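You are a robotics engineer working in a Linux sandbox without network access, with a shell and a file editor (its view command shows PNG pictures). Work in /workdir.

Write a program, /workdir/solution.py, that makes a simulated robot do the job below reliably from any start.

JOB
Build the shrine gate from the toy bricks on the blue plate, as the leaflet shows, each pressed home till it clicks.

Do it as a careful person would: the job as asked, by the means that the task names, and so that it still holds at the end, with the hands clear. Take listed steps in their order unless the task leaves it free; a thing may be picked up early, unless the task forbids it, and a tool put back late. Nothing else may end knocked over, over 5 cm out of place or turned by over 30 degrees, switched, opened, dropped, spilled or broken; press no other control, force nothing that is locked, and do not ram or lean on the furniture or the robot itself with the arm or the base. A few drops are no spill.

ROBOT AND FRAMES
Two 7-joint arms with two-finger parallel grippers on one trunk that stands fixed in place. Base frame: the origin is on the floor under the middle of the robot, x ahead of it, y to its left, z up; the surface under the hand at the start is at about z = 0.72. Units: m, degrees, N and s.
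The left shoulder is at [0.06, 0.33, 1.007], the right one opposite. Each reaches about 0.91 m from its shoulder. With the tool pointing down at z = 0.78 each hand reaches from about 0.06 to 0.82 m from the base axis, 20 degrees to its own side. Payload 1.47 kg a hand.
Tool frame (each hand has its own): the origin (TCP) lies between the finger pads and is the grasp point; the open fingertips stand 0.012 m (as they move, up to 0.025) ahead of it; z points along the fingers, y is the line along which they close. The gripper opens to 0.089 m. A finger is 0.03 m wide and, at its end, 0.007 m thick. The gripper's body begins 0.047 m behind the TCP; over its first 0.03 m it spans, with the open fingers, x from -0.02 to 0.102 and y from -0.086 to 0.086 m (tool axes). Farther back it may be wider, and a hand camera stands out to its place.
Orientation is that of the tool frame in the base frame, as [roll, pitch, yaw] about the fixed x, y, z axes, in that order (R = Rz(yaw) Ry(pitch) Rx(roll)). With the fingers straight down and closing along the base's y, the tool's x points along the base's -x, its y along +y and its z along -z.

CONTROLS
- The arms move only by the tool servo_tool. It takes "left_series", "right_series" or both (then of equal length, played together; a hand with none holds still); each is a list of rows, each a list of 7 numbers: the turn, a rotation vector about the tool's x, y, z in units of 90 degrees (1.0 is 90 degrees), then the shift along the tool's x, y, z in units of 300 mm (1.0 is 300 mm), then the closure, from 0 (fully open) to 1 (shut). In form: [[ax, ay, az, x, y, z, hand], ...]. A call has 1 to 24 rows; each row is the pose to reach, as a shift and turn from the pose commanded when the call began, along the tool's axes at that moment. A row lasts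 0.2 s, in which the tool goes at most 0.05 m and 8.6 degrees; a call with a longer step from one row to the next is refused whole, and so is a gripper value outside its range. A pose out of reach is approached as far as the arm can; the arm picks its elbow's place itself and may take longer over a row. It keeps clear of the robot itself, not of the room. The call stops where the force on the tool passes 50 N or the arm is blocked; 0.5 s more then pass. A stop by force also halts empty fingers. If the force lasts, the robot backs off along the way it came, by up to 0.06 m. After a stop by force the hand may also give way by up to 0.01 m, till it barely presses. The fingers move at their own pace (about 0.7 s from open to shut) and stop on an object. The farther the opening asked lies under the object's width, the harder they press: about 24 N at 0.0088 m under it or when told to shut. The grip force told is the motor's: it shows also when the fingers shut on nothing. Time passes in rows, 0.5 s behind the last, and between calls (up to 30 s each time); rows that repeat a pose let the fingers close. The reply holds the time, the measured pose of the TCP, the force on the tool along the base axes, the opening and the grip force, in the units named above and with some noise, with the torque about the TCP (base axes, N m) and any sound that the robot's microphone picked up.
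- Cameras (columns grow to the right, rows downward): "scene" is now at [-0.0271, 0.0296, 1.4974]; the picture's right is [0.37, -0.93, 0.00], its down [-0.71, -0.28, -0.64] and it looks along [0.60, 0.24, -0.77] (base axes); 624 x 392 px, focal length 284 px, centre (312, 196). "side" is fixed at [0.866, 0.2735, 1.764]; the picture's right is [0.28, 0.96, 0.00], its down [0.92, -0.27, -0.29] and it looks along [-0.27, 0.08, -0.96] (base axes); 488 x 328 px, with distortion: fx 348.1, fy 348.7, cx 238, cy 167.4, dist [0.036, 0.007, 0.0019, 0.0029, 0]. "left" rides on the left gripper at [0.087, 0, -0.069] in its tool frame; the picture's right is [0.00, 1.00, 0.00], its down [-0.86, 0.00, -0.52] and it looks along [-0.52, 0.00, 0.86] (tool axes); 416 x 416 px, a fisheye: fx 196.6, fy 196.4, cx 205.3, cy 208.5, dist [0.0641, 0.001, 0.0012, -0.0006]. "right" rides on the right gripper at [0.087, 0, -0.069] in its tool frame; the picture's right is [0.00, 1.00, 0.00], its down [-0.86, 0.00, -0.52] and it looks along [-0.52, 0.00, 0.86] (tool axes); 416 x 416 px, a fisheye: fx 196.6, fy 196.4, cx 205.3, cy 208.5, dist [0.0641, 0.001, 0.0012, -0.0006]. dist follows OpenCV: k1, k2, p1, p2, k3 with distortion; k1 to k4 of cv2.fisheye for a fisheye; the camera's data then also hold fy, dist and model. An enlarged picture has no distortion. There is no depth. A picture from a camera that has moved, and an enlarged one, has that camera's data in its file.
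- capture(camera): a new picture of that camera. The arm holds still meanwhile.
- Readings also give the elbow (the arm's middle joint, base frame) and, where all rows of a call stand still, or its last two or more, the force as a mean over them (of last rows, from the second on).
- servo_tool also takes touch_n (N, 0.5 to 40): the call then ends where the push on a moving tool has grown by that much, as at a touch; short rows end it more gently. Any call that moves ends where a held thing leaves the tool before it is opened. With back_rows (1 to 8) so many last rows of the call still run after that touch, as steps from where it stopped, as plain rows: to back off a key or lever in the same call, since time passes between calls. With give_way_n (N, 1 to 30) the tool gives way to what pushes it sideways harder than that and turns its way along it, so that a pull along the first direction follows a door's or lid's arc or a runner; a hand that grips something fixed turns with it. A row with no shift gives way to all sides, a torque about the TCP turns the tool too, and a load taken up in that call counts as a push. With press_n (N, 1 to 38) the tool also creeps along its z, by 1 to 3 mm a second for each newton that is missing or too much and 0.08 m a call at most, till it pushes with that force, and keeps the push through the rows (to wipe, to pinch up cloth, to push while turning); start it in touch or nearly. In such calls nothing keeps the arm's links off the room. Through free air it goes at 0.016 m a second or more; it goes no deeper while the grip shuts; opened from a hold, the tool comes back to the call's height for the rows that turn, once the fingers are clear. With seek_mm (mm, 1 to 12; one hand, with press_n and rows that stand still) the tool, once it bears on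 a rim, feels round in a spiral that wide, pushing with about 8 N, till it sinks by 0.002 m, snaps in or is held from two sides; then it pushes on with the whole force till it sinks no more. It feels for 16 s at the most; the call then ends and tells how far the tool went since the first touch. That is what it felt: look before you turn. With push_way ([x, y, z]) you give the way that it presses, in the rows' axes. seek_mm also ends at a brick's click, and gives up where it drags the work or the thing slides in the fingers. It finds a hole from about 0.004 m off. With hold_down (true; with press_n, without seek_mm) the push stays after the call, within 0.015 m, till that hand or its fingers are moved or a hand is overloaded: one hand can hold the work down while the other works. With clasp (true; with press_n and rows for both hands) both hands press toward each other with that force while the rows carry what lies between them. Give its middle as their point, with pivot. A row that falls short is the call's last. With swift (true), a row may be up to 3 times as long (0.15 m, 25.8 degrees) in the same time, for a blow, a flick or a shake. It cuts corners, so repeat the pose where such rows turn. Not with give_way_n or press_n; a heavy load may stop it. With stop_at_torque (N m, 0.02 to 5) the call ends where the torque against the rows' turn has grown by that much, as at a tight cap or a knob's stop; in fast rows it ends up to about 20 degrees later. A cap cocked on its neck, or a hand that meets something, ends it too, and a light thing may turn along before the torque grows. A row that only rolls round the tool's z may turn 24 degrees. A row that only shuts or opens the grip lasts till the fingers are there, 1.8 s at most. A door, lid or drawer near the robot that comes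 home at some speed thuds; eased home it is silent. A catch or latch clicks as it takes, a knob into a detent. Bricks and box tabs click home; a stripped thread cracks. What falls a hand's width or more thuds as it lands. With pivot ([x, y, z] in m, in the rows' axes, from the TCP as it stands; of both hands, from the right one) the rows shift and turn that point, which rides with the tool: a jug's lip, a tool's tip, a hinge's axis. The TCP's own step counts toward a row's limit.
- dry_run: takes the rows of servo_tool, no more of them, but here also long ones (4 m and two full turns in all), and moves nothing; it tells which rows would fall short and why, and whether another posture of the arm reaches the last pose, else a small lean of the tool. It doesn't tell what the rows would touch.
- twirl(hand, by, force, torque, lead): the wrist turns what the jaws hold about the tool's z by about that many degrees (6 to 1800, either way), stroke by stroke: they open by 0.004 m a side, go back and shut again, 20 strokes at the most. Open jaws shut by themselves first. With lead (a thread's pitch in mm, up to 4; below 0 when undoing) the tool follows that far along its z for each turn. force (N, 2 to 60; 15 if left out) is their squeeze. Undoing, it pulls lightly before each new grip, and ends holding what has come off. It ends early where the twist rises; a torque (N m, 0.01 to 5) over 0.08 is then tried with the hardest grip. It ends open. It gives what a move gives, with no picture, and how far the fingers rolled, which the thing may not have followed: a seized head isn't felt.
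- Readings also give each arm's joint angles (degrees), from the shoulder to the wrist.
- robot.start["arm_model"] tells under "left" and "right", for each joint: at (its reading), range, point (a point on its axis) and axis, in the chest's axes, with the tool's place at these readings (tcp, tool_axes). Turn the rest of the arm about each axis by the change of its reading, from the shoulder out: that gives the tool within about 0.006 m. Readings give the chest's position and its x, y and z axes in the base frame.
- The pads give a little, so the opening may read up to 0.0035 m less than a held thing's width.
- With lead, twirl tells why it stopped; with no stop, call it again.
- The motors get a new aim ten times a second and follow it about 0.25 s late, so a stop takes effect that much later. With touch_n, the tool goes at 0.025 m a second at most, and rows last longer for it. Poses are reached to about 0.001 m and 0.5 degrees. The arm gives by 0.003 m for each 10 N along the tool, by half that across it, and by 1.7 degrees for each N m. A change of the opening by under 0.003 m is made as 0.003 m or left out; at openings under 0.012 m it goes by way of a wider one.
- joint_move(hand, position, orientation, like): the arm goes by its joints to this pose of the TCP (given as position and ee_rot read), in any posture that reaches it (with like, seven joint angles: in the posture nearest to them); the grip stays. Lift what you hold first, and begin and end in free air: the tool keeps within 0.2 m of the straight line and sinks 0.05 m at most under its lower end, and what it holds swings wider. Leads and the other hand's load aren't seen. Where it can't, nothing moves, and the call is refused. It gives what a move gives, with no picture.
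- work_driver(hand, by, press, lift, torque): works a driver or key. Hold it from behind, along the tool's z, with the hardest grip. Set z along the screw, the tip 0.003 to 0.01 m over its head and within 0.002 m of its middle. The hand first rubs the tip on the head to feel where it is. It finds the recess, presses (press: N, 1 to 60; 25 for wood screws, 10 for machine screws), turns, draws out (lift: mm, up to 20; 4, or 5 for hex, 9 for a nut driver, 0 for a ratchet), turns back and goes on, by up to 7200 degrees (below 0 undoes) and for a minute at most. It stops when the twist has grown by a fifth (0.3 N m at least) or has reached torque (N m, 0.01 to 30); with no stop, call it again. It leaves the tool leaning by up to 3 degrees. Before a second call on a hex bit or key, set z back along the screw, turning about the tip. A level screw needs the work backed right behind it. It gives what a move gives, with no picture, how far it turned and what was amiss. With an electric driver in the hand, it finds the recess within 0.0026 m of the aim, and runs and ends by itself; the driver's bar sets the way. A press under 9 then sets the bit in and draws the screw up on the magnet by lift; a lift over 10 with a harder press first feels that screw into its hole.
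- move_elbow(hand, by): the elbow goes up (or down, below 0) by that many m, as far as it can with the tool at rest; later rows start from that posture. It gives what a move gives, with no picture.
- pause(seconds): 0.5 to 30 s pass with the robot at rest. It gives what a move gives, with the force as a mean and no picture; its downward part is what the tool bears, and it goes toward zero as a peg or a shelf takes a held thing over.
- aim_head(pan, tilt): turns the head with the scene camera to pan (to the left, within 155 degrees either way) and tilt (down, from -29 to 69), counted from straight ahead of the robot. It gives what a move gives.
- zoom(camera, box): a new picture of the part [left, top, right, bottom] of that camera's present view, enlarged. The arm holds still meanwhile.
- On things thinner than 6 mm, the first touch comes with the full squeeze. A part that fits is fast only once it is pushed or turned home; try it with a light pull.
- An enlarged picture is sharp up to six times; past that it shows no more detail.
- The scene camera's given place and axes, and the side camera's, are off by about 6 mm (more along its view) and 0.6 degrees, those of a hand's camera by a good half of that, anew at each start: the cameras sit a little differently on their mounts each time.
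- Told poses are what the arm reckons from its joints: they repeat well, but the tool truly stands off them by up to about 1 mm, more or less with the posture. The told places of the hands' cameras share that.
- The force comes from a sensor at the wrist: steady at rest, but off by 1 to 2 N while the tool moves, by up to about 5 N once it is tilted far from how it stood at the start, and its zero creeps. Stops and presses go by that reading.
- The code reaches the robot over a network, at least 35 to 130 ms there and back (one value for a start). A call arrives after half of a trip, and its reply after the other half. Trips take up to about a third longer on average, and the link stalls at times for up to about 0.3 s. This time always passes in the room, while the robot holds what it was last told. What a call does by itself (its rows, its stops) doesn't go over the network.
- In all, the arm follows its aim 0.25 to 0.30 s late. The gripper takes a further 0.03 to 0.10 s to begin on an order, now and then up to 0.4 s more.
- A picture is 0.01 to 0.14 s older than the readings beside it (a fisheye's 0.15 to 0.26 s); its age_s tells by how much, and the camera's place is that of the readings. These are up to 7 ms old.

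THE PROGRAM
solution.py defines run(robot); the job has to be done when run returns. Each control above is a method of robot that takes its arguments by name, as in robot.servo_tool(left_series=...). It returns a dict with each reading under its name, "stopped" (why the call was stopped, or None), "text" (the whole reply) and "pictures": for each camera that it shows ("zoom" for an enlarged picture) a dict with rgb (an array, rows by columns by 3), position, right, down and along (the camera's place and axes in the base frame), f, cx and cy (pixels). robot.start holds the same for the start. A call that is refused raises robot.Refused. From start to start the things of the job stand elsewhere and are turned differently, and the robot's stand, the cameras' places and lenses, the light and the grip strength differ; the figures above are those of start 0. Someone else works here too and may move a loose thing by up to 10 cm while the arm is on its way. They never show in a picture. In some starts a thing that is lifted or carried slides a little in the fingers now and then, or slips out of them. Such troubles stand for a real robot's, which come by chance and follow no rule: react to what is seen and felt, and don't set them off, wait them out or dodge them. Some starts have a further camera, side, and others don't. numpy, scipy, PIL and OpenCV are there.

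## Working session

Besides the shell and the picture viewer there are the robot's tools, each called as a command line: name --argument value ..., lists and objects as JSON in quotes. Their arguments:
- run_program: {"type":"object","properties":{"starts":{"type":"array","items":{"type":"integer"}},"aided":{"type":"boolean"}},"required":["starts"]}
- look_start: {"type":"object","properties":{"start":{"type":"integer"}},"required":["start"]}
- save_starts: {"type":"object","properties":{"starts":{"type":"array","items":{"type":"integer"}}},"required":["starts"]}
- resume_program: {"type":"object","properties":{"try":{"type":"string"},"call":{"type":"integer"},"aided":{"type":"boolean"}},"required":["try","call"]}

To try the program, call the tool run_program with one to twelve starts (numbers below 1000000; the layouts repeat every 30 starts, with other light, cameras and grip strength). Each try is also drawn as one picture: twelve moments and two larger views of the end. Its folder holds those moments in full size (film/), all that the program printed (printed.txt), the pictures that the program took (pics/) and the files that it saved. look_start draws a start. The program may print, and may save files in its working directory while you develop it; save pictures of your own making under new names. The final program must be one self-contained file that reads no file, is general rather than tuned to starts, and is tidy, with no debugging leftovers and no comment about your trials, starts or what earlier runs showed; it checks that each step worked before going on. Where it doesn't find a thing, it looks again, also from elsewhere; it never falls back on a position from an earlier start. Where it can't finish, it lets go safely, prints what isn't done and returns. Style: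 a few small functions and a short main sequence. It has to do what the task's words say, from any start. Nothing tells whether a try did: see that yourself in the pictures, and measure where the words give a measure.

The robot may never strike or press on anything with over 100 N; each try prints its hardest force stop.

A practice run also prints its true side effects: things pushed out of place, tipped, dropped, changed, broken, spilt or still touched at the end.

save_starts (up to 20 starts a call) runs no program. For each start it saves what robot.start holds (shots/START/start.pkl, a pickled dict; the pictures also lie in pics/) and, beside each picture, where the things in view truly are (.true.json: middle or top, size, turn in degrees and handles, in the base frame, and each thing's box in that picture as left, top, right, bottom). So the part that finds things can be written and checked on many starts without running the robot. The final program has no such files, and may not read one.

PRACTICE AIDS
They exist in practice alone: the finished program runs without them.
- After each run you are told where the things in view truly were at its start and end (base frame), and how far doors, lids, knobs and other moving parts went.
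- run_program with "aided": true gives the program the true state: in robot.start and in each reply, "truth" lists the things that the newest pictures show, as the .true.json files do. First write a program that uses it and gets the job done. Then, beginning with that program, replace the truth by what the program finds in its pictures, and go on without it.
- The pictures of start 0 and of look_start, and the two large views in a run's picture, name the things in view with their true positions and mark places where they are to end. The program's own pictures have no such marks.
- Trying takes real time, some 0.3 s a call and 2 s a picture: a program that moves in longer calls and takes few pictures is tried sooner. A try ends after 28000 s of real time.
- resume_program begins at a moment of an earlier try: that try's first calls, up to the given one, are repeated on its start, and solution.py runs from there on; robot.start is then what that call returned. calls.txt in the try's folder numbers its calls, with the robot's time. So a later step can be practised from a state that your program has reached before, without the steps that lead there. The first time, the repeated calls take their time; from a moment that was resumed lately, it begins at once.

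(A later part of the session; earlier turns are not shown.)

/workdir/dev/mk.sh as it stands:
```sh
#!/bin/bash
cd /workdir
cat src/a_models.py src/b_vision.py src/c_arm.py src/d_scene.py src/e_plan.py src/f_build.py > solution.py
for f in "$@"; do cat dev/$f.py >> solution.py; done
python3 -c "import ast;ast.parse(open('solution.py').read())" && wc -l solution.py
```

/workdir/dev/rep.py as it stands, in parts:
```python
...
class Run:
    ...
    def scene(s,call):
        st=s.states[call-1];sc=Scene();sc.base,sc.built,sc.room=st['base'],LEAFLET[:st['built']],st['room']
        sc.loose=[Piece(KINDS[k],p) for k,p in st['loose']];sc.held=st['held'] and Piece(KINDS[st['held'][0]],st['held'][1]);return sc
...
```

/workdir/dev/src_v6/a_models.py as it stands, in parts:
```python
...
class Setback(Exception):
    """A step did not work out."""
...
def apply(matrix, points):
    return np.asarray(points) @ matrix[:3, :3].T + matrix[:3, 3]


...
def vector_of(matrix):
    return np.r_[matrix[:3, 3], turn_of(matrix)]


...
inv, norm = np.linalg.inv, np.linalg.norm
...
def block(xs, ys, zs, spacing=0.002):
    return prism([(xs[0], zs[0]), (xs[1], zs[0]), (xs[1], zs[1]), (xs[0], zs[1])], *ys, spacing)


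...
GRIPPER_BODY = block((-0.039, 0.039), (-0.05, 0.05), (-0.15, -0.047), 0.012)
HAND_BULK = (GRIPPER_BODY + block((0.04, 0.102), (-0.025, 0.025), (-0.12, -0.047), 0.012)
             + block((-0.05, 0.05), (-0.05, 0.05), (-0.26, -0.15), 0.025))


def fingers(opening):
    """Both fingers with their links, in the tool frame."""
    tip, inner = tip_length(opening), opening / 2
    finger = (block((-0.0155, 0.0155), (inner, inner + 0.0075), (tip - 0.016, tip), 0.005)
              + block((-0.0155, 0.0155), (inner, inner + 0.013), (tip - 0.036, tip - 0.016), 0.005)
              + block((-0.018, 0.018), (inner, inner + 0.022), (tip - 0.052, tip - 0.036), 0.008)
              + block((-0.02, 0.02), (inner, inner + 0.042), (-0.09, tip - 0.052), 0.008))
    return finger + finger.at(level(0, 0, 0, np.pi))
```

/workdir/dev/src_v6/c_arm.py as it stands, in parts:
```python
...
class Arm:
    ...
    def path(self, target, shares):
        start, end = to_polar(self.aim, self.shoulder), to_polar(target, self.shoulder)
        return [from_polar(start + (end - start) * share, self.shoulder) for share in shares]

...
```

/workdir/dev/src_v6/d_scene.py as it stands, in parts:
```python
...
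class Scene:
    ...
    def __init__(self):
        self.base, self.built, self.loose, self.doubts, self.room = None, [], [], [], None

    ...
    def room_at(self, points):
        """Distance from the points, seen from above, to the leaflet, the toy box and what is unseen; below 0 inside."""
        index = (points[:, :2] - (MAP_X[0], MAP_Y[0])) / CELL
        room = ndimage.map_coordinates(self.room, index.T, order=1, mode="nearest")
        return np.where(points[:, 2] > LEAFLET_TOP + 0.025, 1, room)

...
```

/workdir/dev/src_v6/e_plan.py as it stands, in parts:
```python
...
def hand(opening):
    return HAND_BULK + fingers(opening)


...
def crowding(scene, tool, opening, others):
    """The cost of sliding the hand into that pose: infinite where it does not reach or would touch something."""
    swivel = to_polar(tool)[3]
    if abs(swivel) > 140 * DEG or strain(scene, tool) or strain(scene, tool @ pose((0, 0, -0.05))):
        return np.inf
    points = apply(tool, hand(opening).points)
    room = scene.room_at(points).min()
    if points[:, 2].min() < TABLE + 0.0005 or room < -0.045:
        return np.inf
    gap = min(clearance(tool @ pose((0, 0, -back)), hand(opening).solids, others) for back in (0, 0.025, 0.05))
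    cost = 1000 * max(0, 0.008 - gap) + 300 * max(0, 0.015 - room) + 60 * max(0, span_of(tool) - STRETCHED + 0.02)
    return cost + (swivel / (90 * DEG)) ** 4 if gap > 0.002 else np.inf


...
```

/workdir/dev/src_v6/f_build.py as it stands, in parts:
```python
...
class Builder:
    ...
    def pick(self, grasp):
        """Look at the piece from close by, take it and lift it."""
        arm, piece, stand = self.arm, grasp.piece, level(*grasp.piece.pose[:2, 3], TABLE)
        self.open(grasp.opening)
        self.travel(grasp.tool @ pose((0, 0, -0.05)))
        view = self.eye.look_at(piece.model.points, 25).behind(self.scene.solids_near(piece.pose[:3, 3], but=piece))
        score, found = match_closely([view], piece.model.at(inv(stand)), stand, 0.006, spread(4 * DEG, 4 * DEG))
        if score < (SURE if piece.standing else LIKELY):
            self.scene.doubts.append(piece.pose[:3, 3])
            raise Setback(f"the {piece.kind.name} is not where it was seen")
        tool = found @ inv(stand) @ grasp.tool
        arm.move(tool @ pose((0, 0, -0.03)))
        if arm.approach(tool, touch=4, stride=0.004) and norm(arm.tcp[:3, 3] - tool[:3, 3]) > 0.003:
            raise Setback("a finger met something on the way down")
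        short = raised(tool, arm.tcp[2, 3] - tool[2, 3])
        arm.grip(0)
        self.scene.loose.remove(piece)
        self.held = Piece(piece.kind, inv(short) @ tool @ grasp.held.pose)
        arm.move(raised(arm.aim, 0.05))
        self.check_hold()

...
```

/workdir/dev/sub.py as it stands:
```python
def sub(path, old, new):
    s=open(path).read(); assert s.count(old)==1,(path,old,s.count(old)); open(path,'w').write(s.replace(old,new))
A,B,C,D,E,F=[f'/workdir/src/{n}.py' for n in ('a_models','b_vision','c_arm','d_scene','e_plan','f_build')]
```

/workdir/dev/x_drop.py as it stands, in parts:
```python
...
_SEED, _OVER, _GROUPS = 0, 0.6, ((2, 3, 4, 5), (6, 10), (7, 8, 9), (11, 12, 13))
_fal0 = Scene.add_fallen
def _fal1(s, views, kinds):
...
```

resume_program --try "035_start136" --call 442 --aided true

```text
start 136: the program ran to its end; ended at 758 s after 7 calls; force stops 0; side effects: none; picture: runs/042_start136/film.png
truly, at the start (base frame, m): blue base plate middle [0.642, 0.39, 0.725], turned 83.0 degrees; grey two-by-two brick middle [0.684, 0.586, 0.732], turned -94.0 degrees; grey two-by-two brick middle [0.719, -0.005, 0.732], turned -62.0 degrees; red two-by-two brick middle [0.48, 0.388, 0.732], turned -87.0 degrees; red two-by-two brick middle [0.661, 0.679, 0.732], turned -108.0 degrees; red two-by-two brick middle [0.56, 0.297, 0.732], turned -85.0 degrees; red two-by-two brick middle [0.5, 0.271, 0.732], turned -81.0 degrees; red two-by-eight building plate middle [0.535, 0.032, 0.725], turned -83.0 degrees; yellow two-by-two brick middle [0.553, 0.554, 0.732], turned -99.0 degrees; red two-by-two brick middle [0.76, 0.39, 0.732], turned -54.0 degrees; red two-by-two brick middle [0.508, 0.478, 0.732], turned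 119.0 degrees; red two-by-eight brick middle [0.767, 0.199, 0.732], turned 83.0 degrees; black two-by-four brick middle [0.63, 0.221, 0.732], turned -56.0 degrees; black two-by-three sloped brick middle [0.697, 0.063, 0.732], turned -110.0 degrees; black two-by-three sloped brick middle [0.77, 0.456, 0.732], turned 92.0 degrees; leaflet middle [0.331, 0.495, 0.853], turned 87.0 degrees
truly, at the end (base frame, m): blue base plate middle [0.638, 0.39, 0.725], turned 84.0 degrees; grey two-by-two brick middle [0.641, 0.422, 0.738], turned 174.0 degrees; grey two-by-two brick middle [0.634, 0.358, 0.738], turned -96.0 degrees; red two-by-two brick middle [0.634, 0.358, 0.802], turned -96.0 degrees; red two-by-two brick middle [0.634, 0.358, 0.776], turned -96.0 degrees; red two-by-two brick middle [0.641, 0.422, 0.757], turned -6.0 degrees; red two-by-two brick middle [0.641, 0.422, 0.776], turned -6.0 degrees; red two-by-eight building plate middle [0.638, 0.39, 0.789], turned -96.0 degrees; yellow two-by-two brick middle [0.638, 0.39, 0.802], turned 174.0 degrees; red two-by-two brick middle [0.634, 0.358, 0.757], turned -6.0 degrees; red two-by-two brick middle [0.641, 0.422, 0.802], turned 174.0 degrees; red two-by-eight brick middle [0.637, 0.39, 0.822], turned 84.0 degrees; black two-by-four brick middle [0.63, 0.221, 0.732], turned -56.0 degrees; black two-by-three sloped brick middle [0.697, 0.063, 0.732], turned -110.0 degrees; black two-by-three sloped brick middle [0.583, 0.635, 0.732], turned 60.0 degrees; toy mallet middle [0.25, -0.264, 0.859], turned 90.0 degrees
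call 442
442 [('red two-b', [0.79, 0.814]), ('red two-b', [0.784, 0.795]), ('yellow tw', [0.79, 0.814]), ('red two-b',
```

View /workdir/runs/042_start136/gaps_442.png

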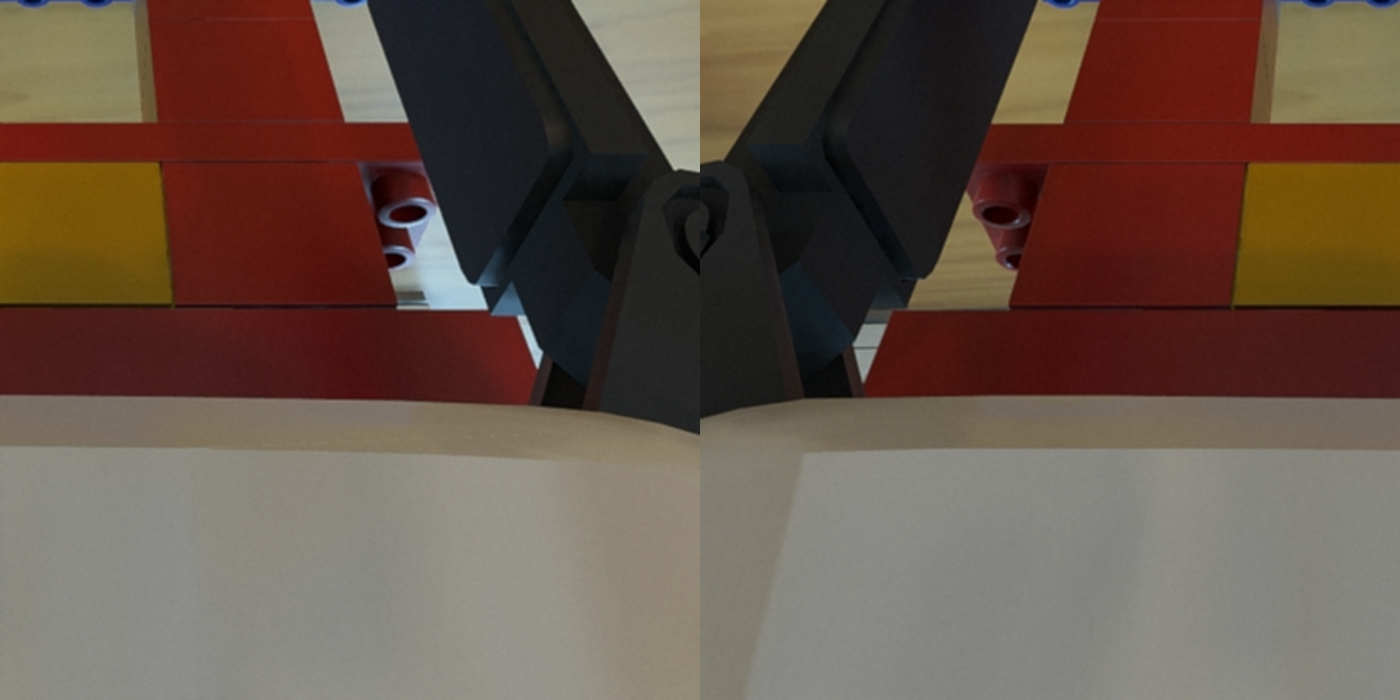

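```bash
cd /workdir; grep "^442" runs/042_start136/dbg.txt
```

```text
442 [('red two-b', [0.79, 0.814]), ('red two-b', [0.784, 0.795]), ('yellow tw', [0.79, 0.814]), ('red two-b', [0.79, 0.814]), ('red two-b', [0.81, 0.834])]
```

resume_program --try "035_start136" --call 429 --aided true

```text
start 136: the program ran to its end; ended at 741 s after 7 calls; force stops 0; side effects: none; picture: runs/043_start136/film.png
truly, at the start (base frame, m): blue base plate middle [0.642, 0.39, 0.725], turned 83.0 degrees; grey two-by-two brick middle [0.684, 0.586, 0.732], turned -94.0 degrees; grey two-by-two brick middle [0.719, -0.005, 0.732], turned -62.0 degrees; red two-by-two brick middle [0.48, 0.388, 0.732], turned -87.0 degrees; red two-by-two brick middle [0.661, 0.679, 0.732], turned -108.0 degrees; red two-by-two brick middle [0.56, 0.297, 0.732], turned -85.0 degrees; red two-by-two brick middle [0.5, 0.271, 0.732], turned -81.0 degrees; red two-by-eight building plate middle [0.535, 0.032, 0.725], turned -83.0 degrees; yellow two-by-two brick middle [0.553, 0.554, 0.732], turned -99.0 degrees; red two-by-two brick middle [0.76, 0.39, 0.732], turned -54.0 degrees; red two-by-two brick middle [0.508, 0.478, 0.732], turned 119.0 degrees; red two-by-eight brick middle [0.767, 0.199, 0.732], turned 83.0 degrees; black two-by-four brick middle [0.63, 0.221, 0.732], turned -56.0 degrees; black two-by-three sloped brick middle [0.697, 0.063, 0.732], turned -110.0 degrees; black two-by-three sloped brick middle [0.77, 0.456, 0.732], turned 92.0 degrees; leaflet middle [0.331, 0.495, 0.853], turned 87.0 degrees
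truly, at the end (base frame, m): blue base plate middle [0.638, 0.39, 0.725], turned 84.0 degrees; grey two-by-two brick middle [0.641, 0.422, 0.738], turned 174.0 degrees; grey two-by-two brick middle [0.634, 0.359, 0.738], turned -96.0 degrees; red two-by-two brick middle [0.634, 0.359, 0.802], turned -96.0 degrees; red two-by-two brick middle [0.634, 0.359, 0.776], turned -96.0 degrees; red two-by-two brick middle [0.641, 0.422, 0.757], turned -6.0 degrees; red two-by-two brick middle [0.641, 0.422, 0.776], turned -6.0 degrees; red two-by-eight building plate middle [0.638, 0.39, 0.789], turned -96.0 degrees; yellow two-by-two brick middle [0.638, 0.39, 0.802], turned 174.0 degrees; red two-by-two brick middle [0.634, 0.359, 0.757], turned -6.0 degrees; red two-by-two brick middle [0.641, 0.422, 0.802], turned 174.0 degrees; red two-by-eight brick middle [0.638, 0.39, 0.822], turned 84.0 degrees; black two-by-four brick middle [0.63, 0.221, 0.732], turned -56.0 degrees; black two-by-three sloped brick middle [0.697, 0.063, 0.732], turned -110.0 degrees; black two-by-three sloped brick middle [0.583, 0.635, 0.732], turned 60.0 degrees; leaflet middle [0.331, 0.495, 0.853], turned 87.0 degrees
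call 429
429 [('red two-b', [0.79, 0.814]), ('red two-b', [0.784, 0.795]), ('yellow tw', [0.79, 0.814]), ('red two-b',
```

resume_program --try "035_start136" --call 449 --aided true

```text
start 136: the program ran to its end; ended at 769 s after 7 calls; force stops 0; side effects: none; picture: runs/044_start136/film.png
truly, at the start (base frame, m): blue base plate middle [0.642, 0.39, 0.725], turned 83.0 degrees; grey two-by-two brick middle [0.684, 0.586, 0.732], turned -94.0 degrees; grey two-by-two brick middle [0.719, -0.005, 0.732], turned -62.0 degrees; red two-by-two brick middle [0.48, 0.388, 0.732], turned -87.0 degrees; red two-by-two brick middle [0.661, 0.679, 0.732], turned -108.0 degrees; red two-by-two brick middle [0.56, 0.297, 0.732], turned -85.0 degrees; red two-by-two brick middle [0.5, 0.271, 0.732], turned -81.0 degrees; red two-by-eight building plate middle [0.535, 0.032, 0.725], turned -83.0 degrees; yellow two-by-two brick middle [0.553, 0.554, 0.732], turned -99.0 degrees; red two-by-two brick middle [0.76, 0.39, 0.732], turned -54.0 degrees; red two-by-two brick middle [0.508, 0.478, 0.732], turned 119.0 degrees; red two-by-eight brick middle [0.767, 0.199, 0.732], turned 83.0 degrees; black two-by-four brick middle [0.63, 0.221, 0.732], turned -56.0 degrees; black two-by-three sloped brick middle [0.697, 0.063, 0.732], turned -110.0 degrees; black two-by-three sloped brick middle [0.77, 0.456, 0.732], turned 92.0 degrees; leaflet middle [0.331, 0.495, 0.853], turned 87.0 degrees
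truly, at the end (base frame, m): blue base plate middle [0.637, 0.39, 0.725], turned 84.0 degrees; grey two-by-two brick middle [0.641, 0.422, 0.738], turned 174.0 degrees; grey two-by-two brick middle [0.634, 0.358, 0.738], turned -96.0 degrees; red two-by-two brick middle [0.633, 0.358, 0.802], turned -96.0 degrees; red two-by-two brick middle [0.634, 0.358, 0.776], turned -96.0 degrees; red two-by-two brick middle [0.641, 0.422, 0.757], turned -6.0 degrees; red two-by-two brick middle [0.641, 0.422, 0.776], turned -6.0 degrees; red two-by-eight building plate middle [0.637, 0.39, 0.789], turned -96.0 degrees; yellow two-by-two brick middle [0.637, 0.39, 0.802], turned 174.0 degrees; red two-by-two brick middle [0.634, 0.358, 0.757], turned -6.0 degrees; red two-by-two brick middle [0.641, 0.422, 0.802], turned 174.0 degrees; red two-by-eight brick middle [0.637, 0.39, 0.821], turned 84.0 degrees; black two-by-four brick middle [0.63, 0.221, 0.732], turned -56.0 degrees; black two-by-three sloped brick middle [0.697, 0.063, 0.732], turned -110.0 degrees; black two-by-three sloped brick middle [0.583, 0.635, 0.732], turned 60.0 degrees; toy mallet middle [0.25, -0.264, 0.859], turned 90.0 degrees
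call 449
449 [('red two-b', [0.79, 0.814]), ('red two-b', [0.784, 0.795]), ('yellow tw', [0.79, 0.814]), ('red two-b',
```

```bash
cd /workdir; python3 - <<'E'
import cv2, numpy as np
ims=[]
for f in ('043_start136/gaps_429','042_start136/gaps_442','044_start136/gaps_449'):
    im=cv2.imread(f'runs/{f}.png')[:400]
    im=np.clip(im.astype(float)*1.7,0,255).astype(np.uint8)
    row=np.hstack([im[:,840:1400],im[:,0:560]])[::-1]
    row=cv2.resize(row,None,fx=1.3,fy=1.1); cv2.putText(row,f[-3:],(5,25),0,0.9,(255,255,255),2); ims.append(row)
cv2.imwrite('/tmp/gaps.png',np.vstack(ims))
E
```

```text
(no output)
```

View /tmp/gaps.png

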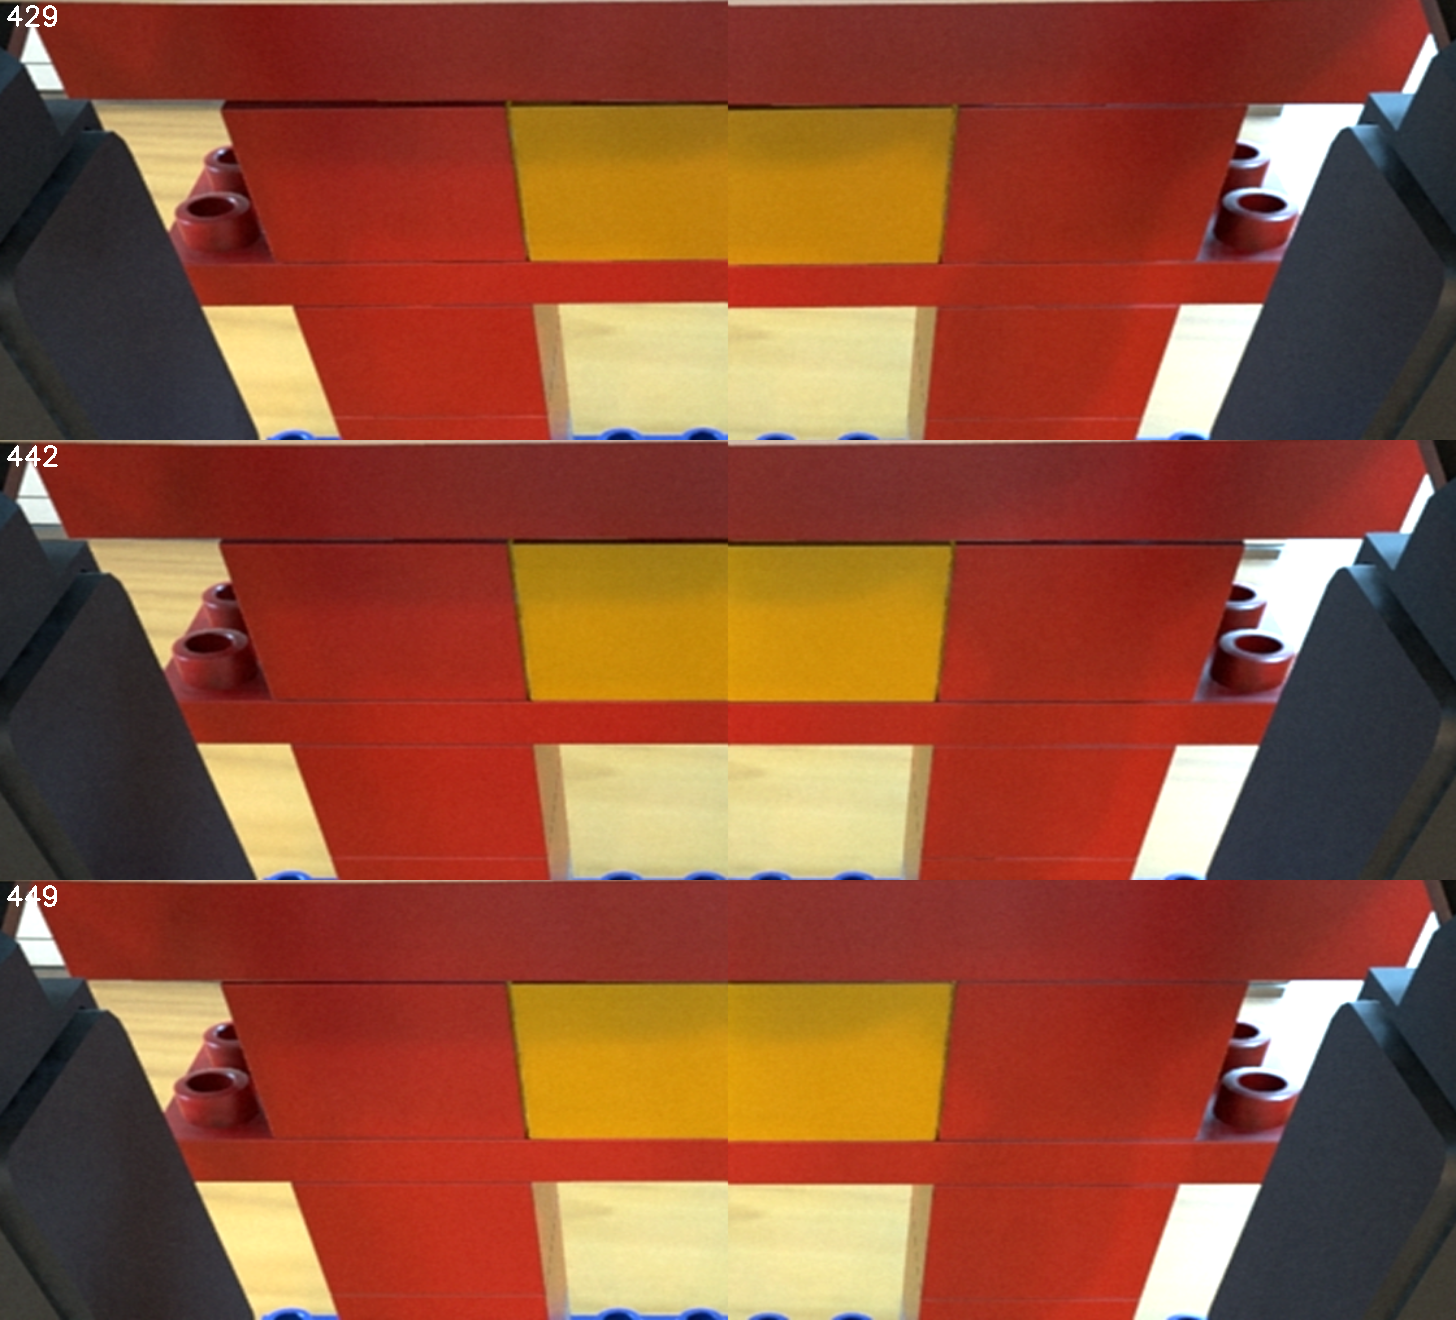

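```bash
cd /workdir; python3 dev/t11.py > /tmp/before.txt 2>&1; python3 - <<'E'
import sys; sys.path.insert(0,'dev')
from sub import *
sub(A, '''HAND_BULK = (GRIPPER_BODY + block((0.04, 0.102), (-0.025, 0.025), (-0.12, -0.047), 0.012)
             + block((-0.05, 0.05), (-0.05, 0.05), (-0.26, -0.15), 0.025))
''', '''CAMERA_MOUNT = block((0.04, 0.102), (-0.025, 0.025), (-0.12, -0.047), 0.012)
REAR_BOX = block((-0.056, -0.039), (-0.017, 0.017), (-0.115, -0.077), 0.012)
HAND_BULK = GRIPPER_BODY + CAMERA_MOUNT + REAR_BOX + block((-0.05, 0.05), (-0.05, 0.05), (-0.26, -0.15), 0.025)
''')
sub(A, '''              + block((-0.018, 0.018), (inner, inner + 0.022), (tip - 0.052, tip - 0.036), 0.008)
              + block((-0.02, 0.02), (inner, inner + 0.042), (-0.09, tip - 0.052), 0.008))''',
'''              + block((-0.018, 0.018), (inner, inner + 0.027), (tip - 0.053, tip - 0.036), 0.008)
              + block((-0.018, 0.018), (inner, 0.055 + 0.37 * opening), (-0.09, tip - 0.053), 0.008))''')
sub(D, 'self.base, self.built, self.loose, self.doubts, self.room = None, [], [], [], None',
 'self.base, self.room, self.built, self.loose, self.doubts, self.blocked = None, None, [], [], [], []')
sub(E, '''    points = apply(tool, hand(opening).points)
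    room = scene.room_at(points).min()
''', '''    if any(norm(vector_of(inv(tool) @ other) * (10, 10, 10, 1, 1, 1)) < 0.15 for other in scene.blocked):
        return np.inf
    points = apply(tool, hand(opening).points)
    room = scene.room_at(points).min()
''')
sub(F, '''            raise Setback("a finger met something on the way down")''', '''            self.scene.blocked.append(tool)
            raise Setback("the hand met something on the way down")''')
E
dev/mk.sh; python3 dev/t11.py > /tmp/after.txt 2>&1; diff <(sed 's/ [0-9]*$//' /tmp/before.txt) <(sed 's/ [0-9]*$//' /tmp/after.txt) | cut -c1-220; tail -3 /tmp/after.txt | cut -c1-200; grep -c FAIL /tmp/before.txt /tmp/after.txt
```

```text
1393 solution.py
1,2c1,2
< 0  -13
< 1 0:2x2 r718 roll0 p5>660; 0:2x3 r715 roll0 p5>580; 0:2x2 r733 roll0 p10>640 15
---
> 0  -17
> 1 0:2x2 r718 roll0 p5>660; 0:2x3 r715 roll0 p5>580; 0:2x2 r733 roll0 p10>640 17
4,6c4,6
< 3 0:2x2 r517 roll0 p0>460; 0:2x2 r708 roll0 p5>660; 0:2x2 r727 roll0 p10>660; 0:2x8 r737 roll0 p10>660; 0:2x3 r725 roll2 p10>600 -1
< 4 0:2x4 r555 roll0 p0>600; 0:2x3 r743 roll0 p20>660 -19
< 5 0:2x8 r723 roll0 p10>660; 0:2x2 r745 roll0 p15>600 22
---
> 3 0:2x2 r517 roll0 p0>460; 0:2x2 r708 roll0 p5>660; 0:2x2 r727 roll0 p10>660; 0:2x8 r737 roll0 p10>660; 0:2x3 r725 roll2 p10>600 -3
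> 4 0:2x4 r555 roll0 p0>600; 0:2x3 r743 roll0 p20>660 -24
> 5 0:2x8 r723 roll0 p10>660; 0:2x2 r745 roll0 p15>600 10
8,10c8,10
< 7 0:2x2 r742 roll0 p15>660; 0:2x3 r771 roll0 p25>660; 0:2x8 r433 roll0 p10>460 -22
< 8 0:2x2 r713 roll0 p5>640; 0:2x2 r751 roll0 p15>660 -1
< 9 0:2x2 r738 roll0 p10>660; 0:2x2 r735 roll0 p10>660; 0:2x3 r733 roll0 p10>620 22
---
> 7 0:2x2 r742 roll0 p15>660; 0:2x3 r771 roll0 p25>660; 0:2x8 r433 roll0 p10>460 -28
> 8 0:2x2 r713 roll0 p5>640; 0:2x2 r751 roll0 p15>660 -9
> 9 0:2x2 r510 roll0 p0>660; 0:2x2 r738 roll0 p10>660; 0:2x2 r735 roll0 p10>660; 0:2x3 r733 roll0 p10>580 22
12c12
< 11 0:2x2 r745 roll0 p10>660 -5
---
> 11 0:2x2 r745 roll0 p10>660 -10
14c14
< 13 0:2x3 r759 roll0 p25>620; 0:2x8 r383 roll0 p10>460 -4
---
> 13 0:2x3 r759 roll0 p25>620; 0:2x8 r383 roll0 p10>460 -8
16,20c16,20
< 15 ['0:2x3 r707 roll0 p5>660', '0:2x2 r611 roll0 p20>580', '0:2x8 r779 roll14 p10>660', '0:2x2 r561 roll16 p5>640', '1:2x2 r576 roll0 p10>580', '1:2x2 r580 roll0 p10>580', '1:2x2 r580 roll0 p10>580', '1:2x2 r580 roll0 
< 16 0:2x2 r737 roll0 p10>660; 0:2x3 r720 roll2 p0>600; 0:2x8 r719 roll2 p0>560 7
< 17 0:2x2 r493 roll0 p0>520; 0:2x2 r650 roll0 p0>540; 0:2x2 r734 roll0 p10>660; 0:2x8 r755 roll10 p0>660; 0:2x3 r760 roll10 p0>620 71
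< 18 0:2x2 r511 roll0 p0>560; 0:2x8 r745 roll8 p0>660; 0:2x3 r754 roll10 p0>660 36
< 19 0:2x3 r725 roll4 p0>660 -10
---
> 15 ['0:2x3 r707 roll0 p5>660', '0:2x2 r475 roll0 p5>540', '0:2x2 r611 roll0 p20>580', '0:2x8 r779 roll14 p10>660', '0:2x2 r561 roll0 p25>620', '1:2x2 r576 roll0 p10>580', '1:2x2 r580 roll0 p10>580', '1:2x2 r580 roll0 p
> 16 0:2x2 r737 roll0 p10>660; 0:2x3 r720 roll2 p0>600; 0:2x8 r719 roll2 p0>560 3
> 17 0:2x2 r497 roll0 p0>460; 0:2x2 r493 roll0 p0>520; 0:2x2 r650 roll0 p0>540; 0:2x2 r734 roll0 p10>660; 0:2x8 r755 roll10 p0>660; 0:2x3 r760 roll10 p0>620 64
> 18 0:2x2 r511 roll0 p0>560; 0:2x2 r489 roll0 p0>660; 0:2x8 r745 roll8 p0>660; 0:2x3 r754 roll10 p0>660 36
> 19 0:2x2 r492 roll0 p0>620; 0:2x4 r497 roll0 p0>460; 0:2x3 r725 roll4 p0>660 -10
22,24c22,24
< 21 0:2x2 r755 roll0 p15>660; 0:2x3 r754 roll8 p5>660 29
< 22 0:2x3 r754 roll0 p20>660; 0:2x8 r495 roll0 p5>520; 0:2x8 r765 roll8 p25>660 5
< 23 0:2x3 r777 roll16 p0>620 28
---
> 21 0:2x2 r543 roll0 p0>480; 0:2x2 r755 roll0 p15>660; 0:2x3 r754 roll8 p5>660 22
> 22 0:2x3 r754 roll0 p20>660; 0:2x8 r495 roll0 p5>520; 0:2x8 r765 roll8 p25>660 4
> 23 0:2x3 r777 roll16 p5>620 28
26c26
< 25 0:2x2 r549 roll0 p0>520; 0:2x3 r735 roll0 p15>660 21
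---
> 25 0:2x2 r549 roll0 p0>520; 0:2x3 r735 roll0 p15>660 17
28c28
< 27 0:2x8 r757 roll0 p20>660; 0:2x3 r759 roll12 p10>660 -2
---
> 27 0:2x8 r757 roll0 p20>660; 0:2x3 r759 roll12 p10>660 -9
27 0:2x8 r757 roll0 p20>660; 0:2x3 r759 roll12 p10>660 -9 4
28 0:2x2 r721 roll0 p5>660; 0:2x3 r725 roll0 p10>660; 0:2x8 r763 roll12 p0>540; 0:2x8 r371 roll0 p30>600 83 10
29 0:2x2 r524 roll0 p0>580; 0:2x2 r749 roll0 p15>660; 0:2x3 r732 roll2 p5>620; 0:2x8 r775 roll0 p25>660 -13 7
/tmp/before.txt:0
/tmp/after.txt:0
```

```bash
cd /workdir; sed -i 's/add_fallen/add_stray/g; s/^_SEED, _OVER, _GROUPS = .*/_SEED, _OVER, _GROUPS = 7, 0.6, ((2, 3, 4, 5), (6, 7, 8, 9), (10, 11), (12, 13))/' dev/x_drop.py; dev/mk.sh debug x_drop; cat dev/t31.py | head -20; timeout 300 python3 dev/t31.py 035_start139 60 2>&1 | tail -5 | cut -c1-200
```

```text
1537 solution.py
"""offline smoke test: survey and sight on logged pictures"""
from rep import *
import functools
exec(open('src/f_build.py').read())
R=Run(sys.argv[1]);b=Builder.__new__(Builder)
class O: pass
b.arm,b.eye=O(),O();b.arm.width=.03;n=0
for i,(nm,k,r) in enumerate(R.log):
    st=R.states[i]
    if nm=='zoom' and st['held'] and R.log[i+1][0]!='zoom':
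        two=R.log[i-1][0]=='zoom';sc=b.scene=R.scene(i+1);b.held=sc.held;step=LEAFLET[st['built']]
        vs=[R.view(i),R.view(i+1)][not two:] if two else [R.view(i+1)];it=iter(vs);b.eye.look_at=lambda *a:next(it);b.arm.tcp=T(R.reading(i+1))
        h,bs=b.held.pose.copy(),sc.base.copy();t=time.time()
        b.sight(step,[sc.gate]*len(vs),*((.002,) if two else (.008,.008)));nx=R.scene(i+2)
        print(i,st['built'],two,'held',vector_of(b.held.pose@inv(nx.held.pose))[:3]*1e3,'base',vector_of(inv(nx.base)@sc.base)*U,round(time.time()-t,1));n+=1
        if n>int(sys.argv[2]): break
b.scene=Scene();b.overview=None;t=time.time();b.survey(R.survey(40));print(len(b.scene.loose),len(b.awkward),time.time()-t)
  File "/workdir/dev/t31.py", line 17, in <module>
    b.scene=Scene();b.overview=None;t=time.time();b.survey(R.survey(40));print(len(b.scene.loose),len(b.awkward),time.time()-t)
                                                  ~~~~~~~~^^^^^^^^^^^^^^
  File "<string>", line 69, in survey
TypeError: 'NoneType' object is not callable
```

run_program --starts '[242,249,252,253,254,257,258,259,262,263]' --aided true

```text
start 242: the program ran to its end; ended at 4086 s after 1700 calls; force stops 0; side effects: none; picture: runs/045_start242/film.png
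truly, at the start (base frame, m): blue base plate middle [0.673, 0.311, 0.725], turned 65.0 degrees; grey two-by-two brick middle [0.61, 0.583, 0.732], turned -115.0 degrees; grey two-by-two brick middle [0.487, 0.035, 0.732], turned -97.0 degrees; red two-by-two brick middle [0.616, 0.452, 0.732], turned -67.0 degrees; red two-by-two brick middle [0.676, 0.619, 0.732], turned -74.0 degrees; red two-by-two brick middle [0.571, 0.393, 0.732], turned -116.0 degrees; red two-by-two brick middle [0.545, 0.155, 0.732], turned -112.0 degrees; red two-by-eight building plate middle [0.423, 0.177, 0.725], turned -50.0 degrees; yellow two-by-two brick middle [0.552, 0.469, 0.732], turned -114.0 degrees; red two-by-two brick middle [0.743, 0.439, 0.732], turned -99.0 degrees; red two-by-two brick middle [0.67, 0.478, 0.732], turned 95.0 degrees; red two-by-eight brick middle [0.803, 0.072, 0.732], turned 77.0 degrees; black two-by-four brick middle [0.548, 0.264, 0.732], turned -115.0 degrees; black two-by-three sloped brick middle [0.617, 0.101, 0.732], turned -52.0 degrees; black two-by-three sloped brick middle [0.759, 0.525, 0.732], turned 118.0 degrees; leaflet middle [0.346, 0.572, 0.853], turned 76.0 degrees
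truly, at the end (base frame, m): blue base plate middle [0.67, 0.311, 0.725], turned 66.0 degrees; grey two-by-two brick middle [0.683, 0.34, 0.738], turned -114.0 degrees; grey two-by-two brick middle [0.657, 0.282, 0.738], turned -24.0 degrees; red two-by-two brick middle [0.657, 0.282, 0.757], turned -24.0 degrees; red two-by-two brick middle [0.657, 0.282, 0.802], turned 156.0 degrees; red two-by-two brick middle [0.683, 0.34, 0.757], turned 156.0 degrees; red two-by-two brick middle [0.683, 0.34, 0.777], turned -24.0 degrees; red two-by-eight building plate middle [0.67, 0.311, 0.789], turned 66.0 degrees; yellow two-by-two brick middle [0.67, 0.311, 0.802], turned 156.0 degrees; red two-by-two brick middle [0.683, 0.34, 0.802], turned -24.0 degrees; red two-by-two brick middle [0.657, 0.282, 0.777], turned -24.0 degrees; red two-by-eight brick middle [0.67, 0.311, 0.821], turned 66.0 degrees; black two-by-four brick middle [0.67, 0.311, 0.841], turned -114.0 degrees; black two-by-three sloped brick middle [0.693, 0.362, 0.84], turned 66.0 degrees; black two-by-three sloped brick middle [0.657, 0.64, 0.726], turned -122.0 degrees; toy mallet middle [0.25, -0.264, 0.859], turned 90.0 degrees
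  truly black two-by-three slo [0.659, 0.644, 0.726] 155
fallen 1126 black2x3slope(0.652,0.637,z0.736,up[-0.43 -0.01 -0.9 ]) 77
   truly black two-by-three slo [0.656, 0.639, 0.726] 155
fallen 1166 black2x3slope(0.653,0.638,z0.736,up[-0.42 -0.   -0.91]) 81
   truly black two-by-three slo [0.656, 0.64, 0.726] 155
fallen 1206 black2x3slope(0.652,0.636,z0.736,up[-0.43 -0.   -0.9 ]) 77
   truly black two-by-three slo [0.655, 0.639, 0.726] 155
fallen 1251 black2x3slope(0.654,0.641,z0.736,up[-0.42 -0.   -0.91]) 80
   truly black two-by-three slo [0.658, 0.643, 0.726] 155
fallen 1291 black2x3slope(0.653,0.638,z0.736,up[-0.44  0.   -0.9 ]) 74
   truly black two-by-three slo [0.657, 0.64, 0.726] 155
fallen 1331 black2x3slope(0.652,0.637,z0.736,up[-0.44 -0.   -0.9 ]) 76
   truly black two-by-three slo [0.656, 0.639, 0.726] 155
fallen 1371 black2x3slope(0.654,0.640,-121) 56
   truly black two-by-three slo [0.656, 0.639, 0.726] 155
Setback: the black 2x3 slope is not where it was seen.
  recover at 1374 step 13
fallen 1393 black2x3slope(0.652,0.637,z0.736,up[-0.41  0.   -0.91]) 80
   truly black two-by-three slo [0.656, 0.639, 0.726] 155
fallen 1433 black2x3slope(0.654,0.640,z0.735,up[-0.42  0.01 -0.91]) 82
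   truly black two-by-three slo [0.657, 0.642, 0.726] 155
fallen 1472 black2x3slope(0.655,0.642,z0.735,up[-0.42  0.   -0.91]) 80
   truly black two-by-three slo [0.659, 0.644, 0.726] 155
fallen 1512 black2x3slope(0.394,-0.007,z0.729,up[0.12 0.76 0.64]) 60
   truly black two-by-three slo [0.657, 0.64, 0.726] 155
Setback: the black 2x3 slope is not where it was seen.
  recover at 1519 step 13
fallen 1541 black2x3slope(0.653,0.638,z0.736,up[-0.42 -0.   -0.91]) 80
   truly black two-by-three slo [0.657, 0.64, 0.726] 155
fallen 1583 black2x3slope(0.653,0.637,z0.736,up[-0.42 -0.   -0.91]) 80
   truly black two-by-three slo [0.656, 0.64, 0.726] 155
fallen 1623 black2x3slope(0.655,0.640,-122) 55
   truly black two-by-three slo [0.656, 0.639, 0.726] 155
Setback: the black 2x3 slope is not where it was seen.
  recover at 1626 step 13
Setback: no black 2x3 slope is in sight that can be gripped.
  recover at 1636 step 13
fallen 1654 black2x3slope(0.652,0.637,z0.736,up[-0.42 -0.   -0.91]) 81
   truly black two-by-three slo [0.656, 0.639, 0.726] 155
fallen 1696 black2x3slope(0.655,0.641,-121) 56
   truly black two-by-three slo [0.657, 0.64, 0.726] 155
Setback: the black 2x3 slope is not where it was seen.
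Not done (gave up after 10 tries). Still to be built in: black 2x3 slope.

start 249: the program ran to its end; ended at 2030 s after 1014 calls; force stops 0; side effects: none; picture: runs/045_start249/film.png
truly, at the start (base frame, m): blue base plate middle [0.649, 0.311, 0.725], turned 84.0 degrees; grey two-by-two brick middle [0.618, 0.448, 0.732], turned -96.0 degrees; grey two-by-two brick middle [0.642, -0.016, 0.732], turned -106.0 degrees; red two-by-two brick middle [0.536, 0.421, 0.732], turned -58.0 degrees; red two-by-two brick middle [0.711, 0.676, 0.732], turned -100.0 degrees; red two-by-two brick middle [0.57, 0.35, 0.732], turned -97.0 degrees; red two-by-two brick middle [0.507, 0.189, 0.732], turned -124.0 degrees; red two-by-eight building plate middle [0.532, 0.042, 0.725], turned -105.0 degrees; yellow two-by-two brick middle [0.535, 0.5, 0.732], turned -69.0 degrees; red two-by-two brick middle [0.796, 0.405, 0.732], turned -58.0 degrees; red two-by-two brick middle [0.595, 0.518, 0.732], turned 96.0 degrees; red two-by-eight brick middle [0.676, 0.087, 0.732], turned 88.0 degrees; black two-by-four brick middle [0.532, 0.263, 0.732], turned -91.0 degrees; black two-by-three sloped brick middle [0.622, 0.153, 0.732], turned -99.0 degrees; black two-by-three sloped brick middle [0.76, 0.569, 0.732], turned 62.0 degrees; leaflet middle [0.338, 0.466, 0.853], turned 79.0 degrees
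truly, at the end (base frame, m): blue base plate middle [0.643, 0.326, 0.725], turned 85.0 degrees; grey two-by-two brick middle [0.646, 0.358, 0.738], turned 175.0 degrees; grey two-by-two brick middle [0.64, 0.294, 0.738], turned -5.0 degrees; red two-by-two brick middle [0.64, 0.294, 0.802], turned 85.0 degrees; red two-by-two brick middle [0.646, 0.358, 0.803], turned 85.0 degrees; red two-by-two brick middle [0.646, 0.358, 0.758], turned -5.0 degrees; red two-by-two brick middle [0.64, 0.294, 0.777], turned -95.0 degrees; red two-by-eight building plate middle [0.643, 0.326, 0.79], turned -95.0 degrees; yellow two-by-two brick middle [0.643, 0.326, 0.803], turned -5.0 degrees; red two-by-two brick middle [0.64, 0.294, 0.757], turned -5.0 degrees; red two-by-two brick middle [0.646, 0.358, 0.777], turned -5.0 degrees; red two-by-eight brick middle [0.643, 0.326, 0.822], turned 85.0 degrees; black two-by-four brick middle [0.643, 0.325, 0.841], turned -95.0 degrees; black two-by-three sloped brick middle [0.648, 0.381, 0.842], turned 84.0 degrees; black two-by-three sloped brick middle [0.635, 0.267, 0.837], turned -95.0 degrees; toy mallet middle [0.247, -0.265, 0.86], turned 91.0 degrees
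Setback: the red 2x2 brick is not where it was seen.
  recover at 25 step 0
fallen 45 black2x4brick(0.532,0.263,89) 69
DROP 2 144 over the gate [11.61  3.24]
Setback: the red 2x2 brick is not in the fingers.
  recover at 144 step 2
fallen 163 red2x2brick(0.746,0.307,z0.736,up[ 1.    0.01 -0.  ]) 75
   truly red two-by-two brick [0.746, 0.319, 0.736] 90
DROP 8 363 over the gate [ -0.11 -15.5 ]
Setback: the red 2x2 brick is not in the fingers.
  recover at 363 step 8
fallen 383 black2x4brick(0.533,0.263,89) 69
   truly red two-by-two brick [0.652, 0.598, 0.732] 180
Setback: the red 2x2 brick is not where it was seen.
  recover at 388 step 8
fallen 407 red2x2brick(0.653,0.597,z0.744,up[ 0.01  0.   -1.  ]) 75
   truly red two-by-two brick [0.652, 0.598, 0.732] 180
fallen 450 red2x2brick(0.674,0.563,z0.736,up[ 1. -0.  0.]) 77
   truly red two-by-two brick [0.681, 0.572, 0.736] 90
DROP 10 550 tilted
Setback: the red 2x8 brick is not in the fingers.
  recover at 550 step 10
fallen 569 black2x4brick(0.533,0.263,89) 72
   truly red two-by-eight brick [0.758, 0.05, 0.732] 180
Setback: the red 2x8 brick is not where it was seen.
  recover at 572 step 10
fallen 591 red2x8brick(0.758,0.049,z0.743,up[-0.01 -0.01 -1.  ]) 75
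   truly red two-by-eight brick [0.758, 0.05, 0.732] 180
tamp 10 674 True clicks False True
DROP 13 746 tilted
Setback: the black 2x3 slope is not in the fingers.
  recover at 746 step 13
Setback: the black 2x3 slope did not meet the studs of its seat.
  recover at 773 step 13
Setback: the black 2x3 slope is not where it was seen.
  recover at 795 step 13
fallen 814 black2x3slope(0.689,0.127,z0.736,up[-0.42 -0.   -0.91]) 69
   truly black two-by-three slo [0.693, 0.13, 0.726] 155
Setback: the black 2x3 slope did not meet the studs of its seat.
  recover at 864 step 13
tamp 13 1013 True clicks False False
The shrine gate is built.

start 252: the program ran to its end; ended at 8308 s after 3449 calls; force stops 0; side effects: none; picture: runs/045_start252/film.png
truly, at the start (base frame, m): blue base plate middle [0.666, 0.377, 0.725], turned 87.0 degrees; grey two-by-two brick middle [0.753, 0.585, 0.732], turned -125.0 degrees; grey two-by-two brick middle [0.705, 0.032, 0.732], turned -86.0 degrees; red two-by-two brick middle [0.524, 0.298, 0.732], turned -116.0 degrees; red two-by-two brick middle [0.588, 0.647, 0.732], turned -91.0 degrees; red two-by-two brick middle [0.59, 0.31, 0.732], turned -91.0 degrees; red two-by-two brick middle [0.562, 0.137, 0.732], turned -123.0 degrees; red two-by-eight building plate middle [0.478, 0.089, 0.725], turned -101.0 degrees; yellow two-by-two brick middle [0.544, 0.415, 0.732], turned -91.0 degrees; red two-by-two brick middle [0.744, 0.474, 0.732], turned -88.0 degrees; red two-by-two brick middle [0.658, 0.538, 0.732], turned 114.0 degrees; red two-by-eight brick middle [0.789, 0.173, 0.732], turned 52.0 degrees; black two-by-four brick middle [0.617, 0.217, 0.732], turned -107.0 degrees; black two-by-three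 sloped brick middle [0.68, 0.161, 0.732], turned -95.0 degrees; black two-by-three sloped brick middle [0.812, 0.498, 0.732], turned 84.0 degrees; leaflet middle [0.322, 0.383, 0.853], turned 87.0 degrees
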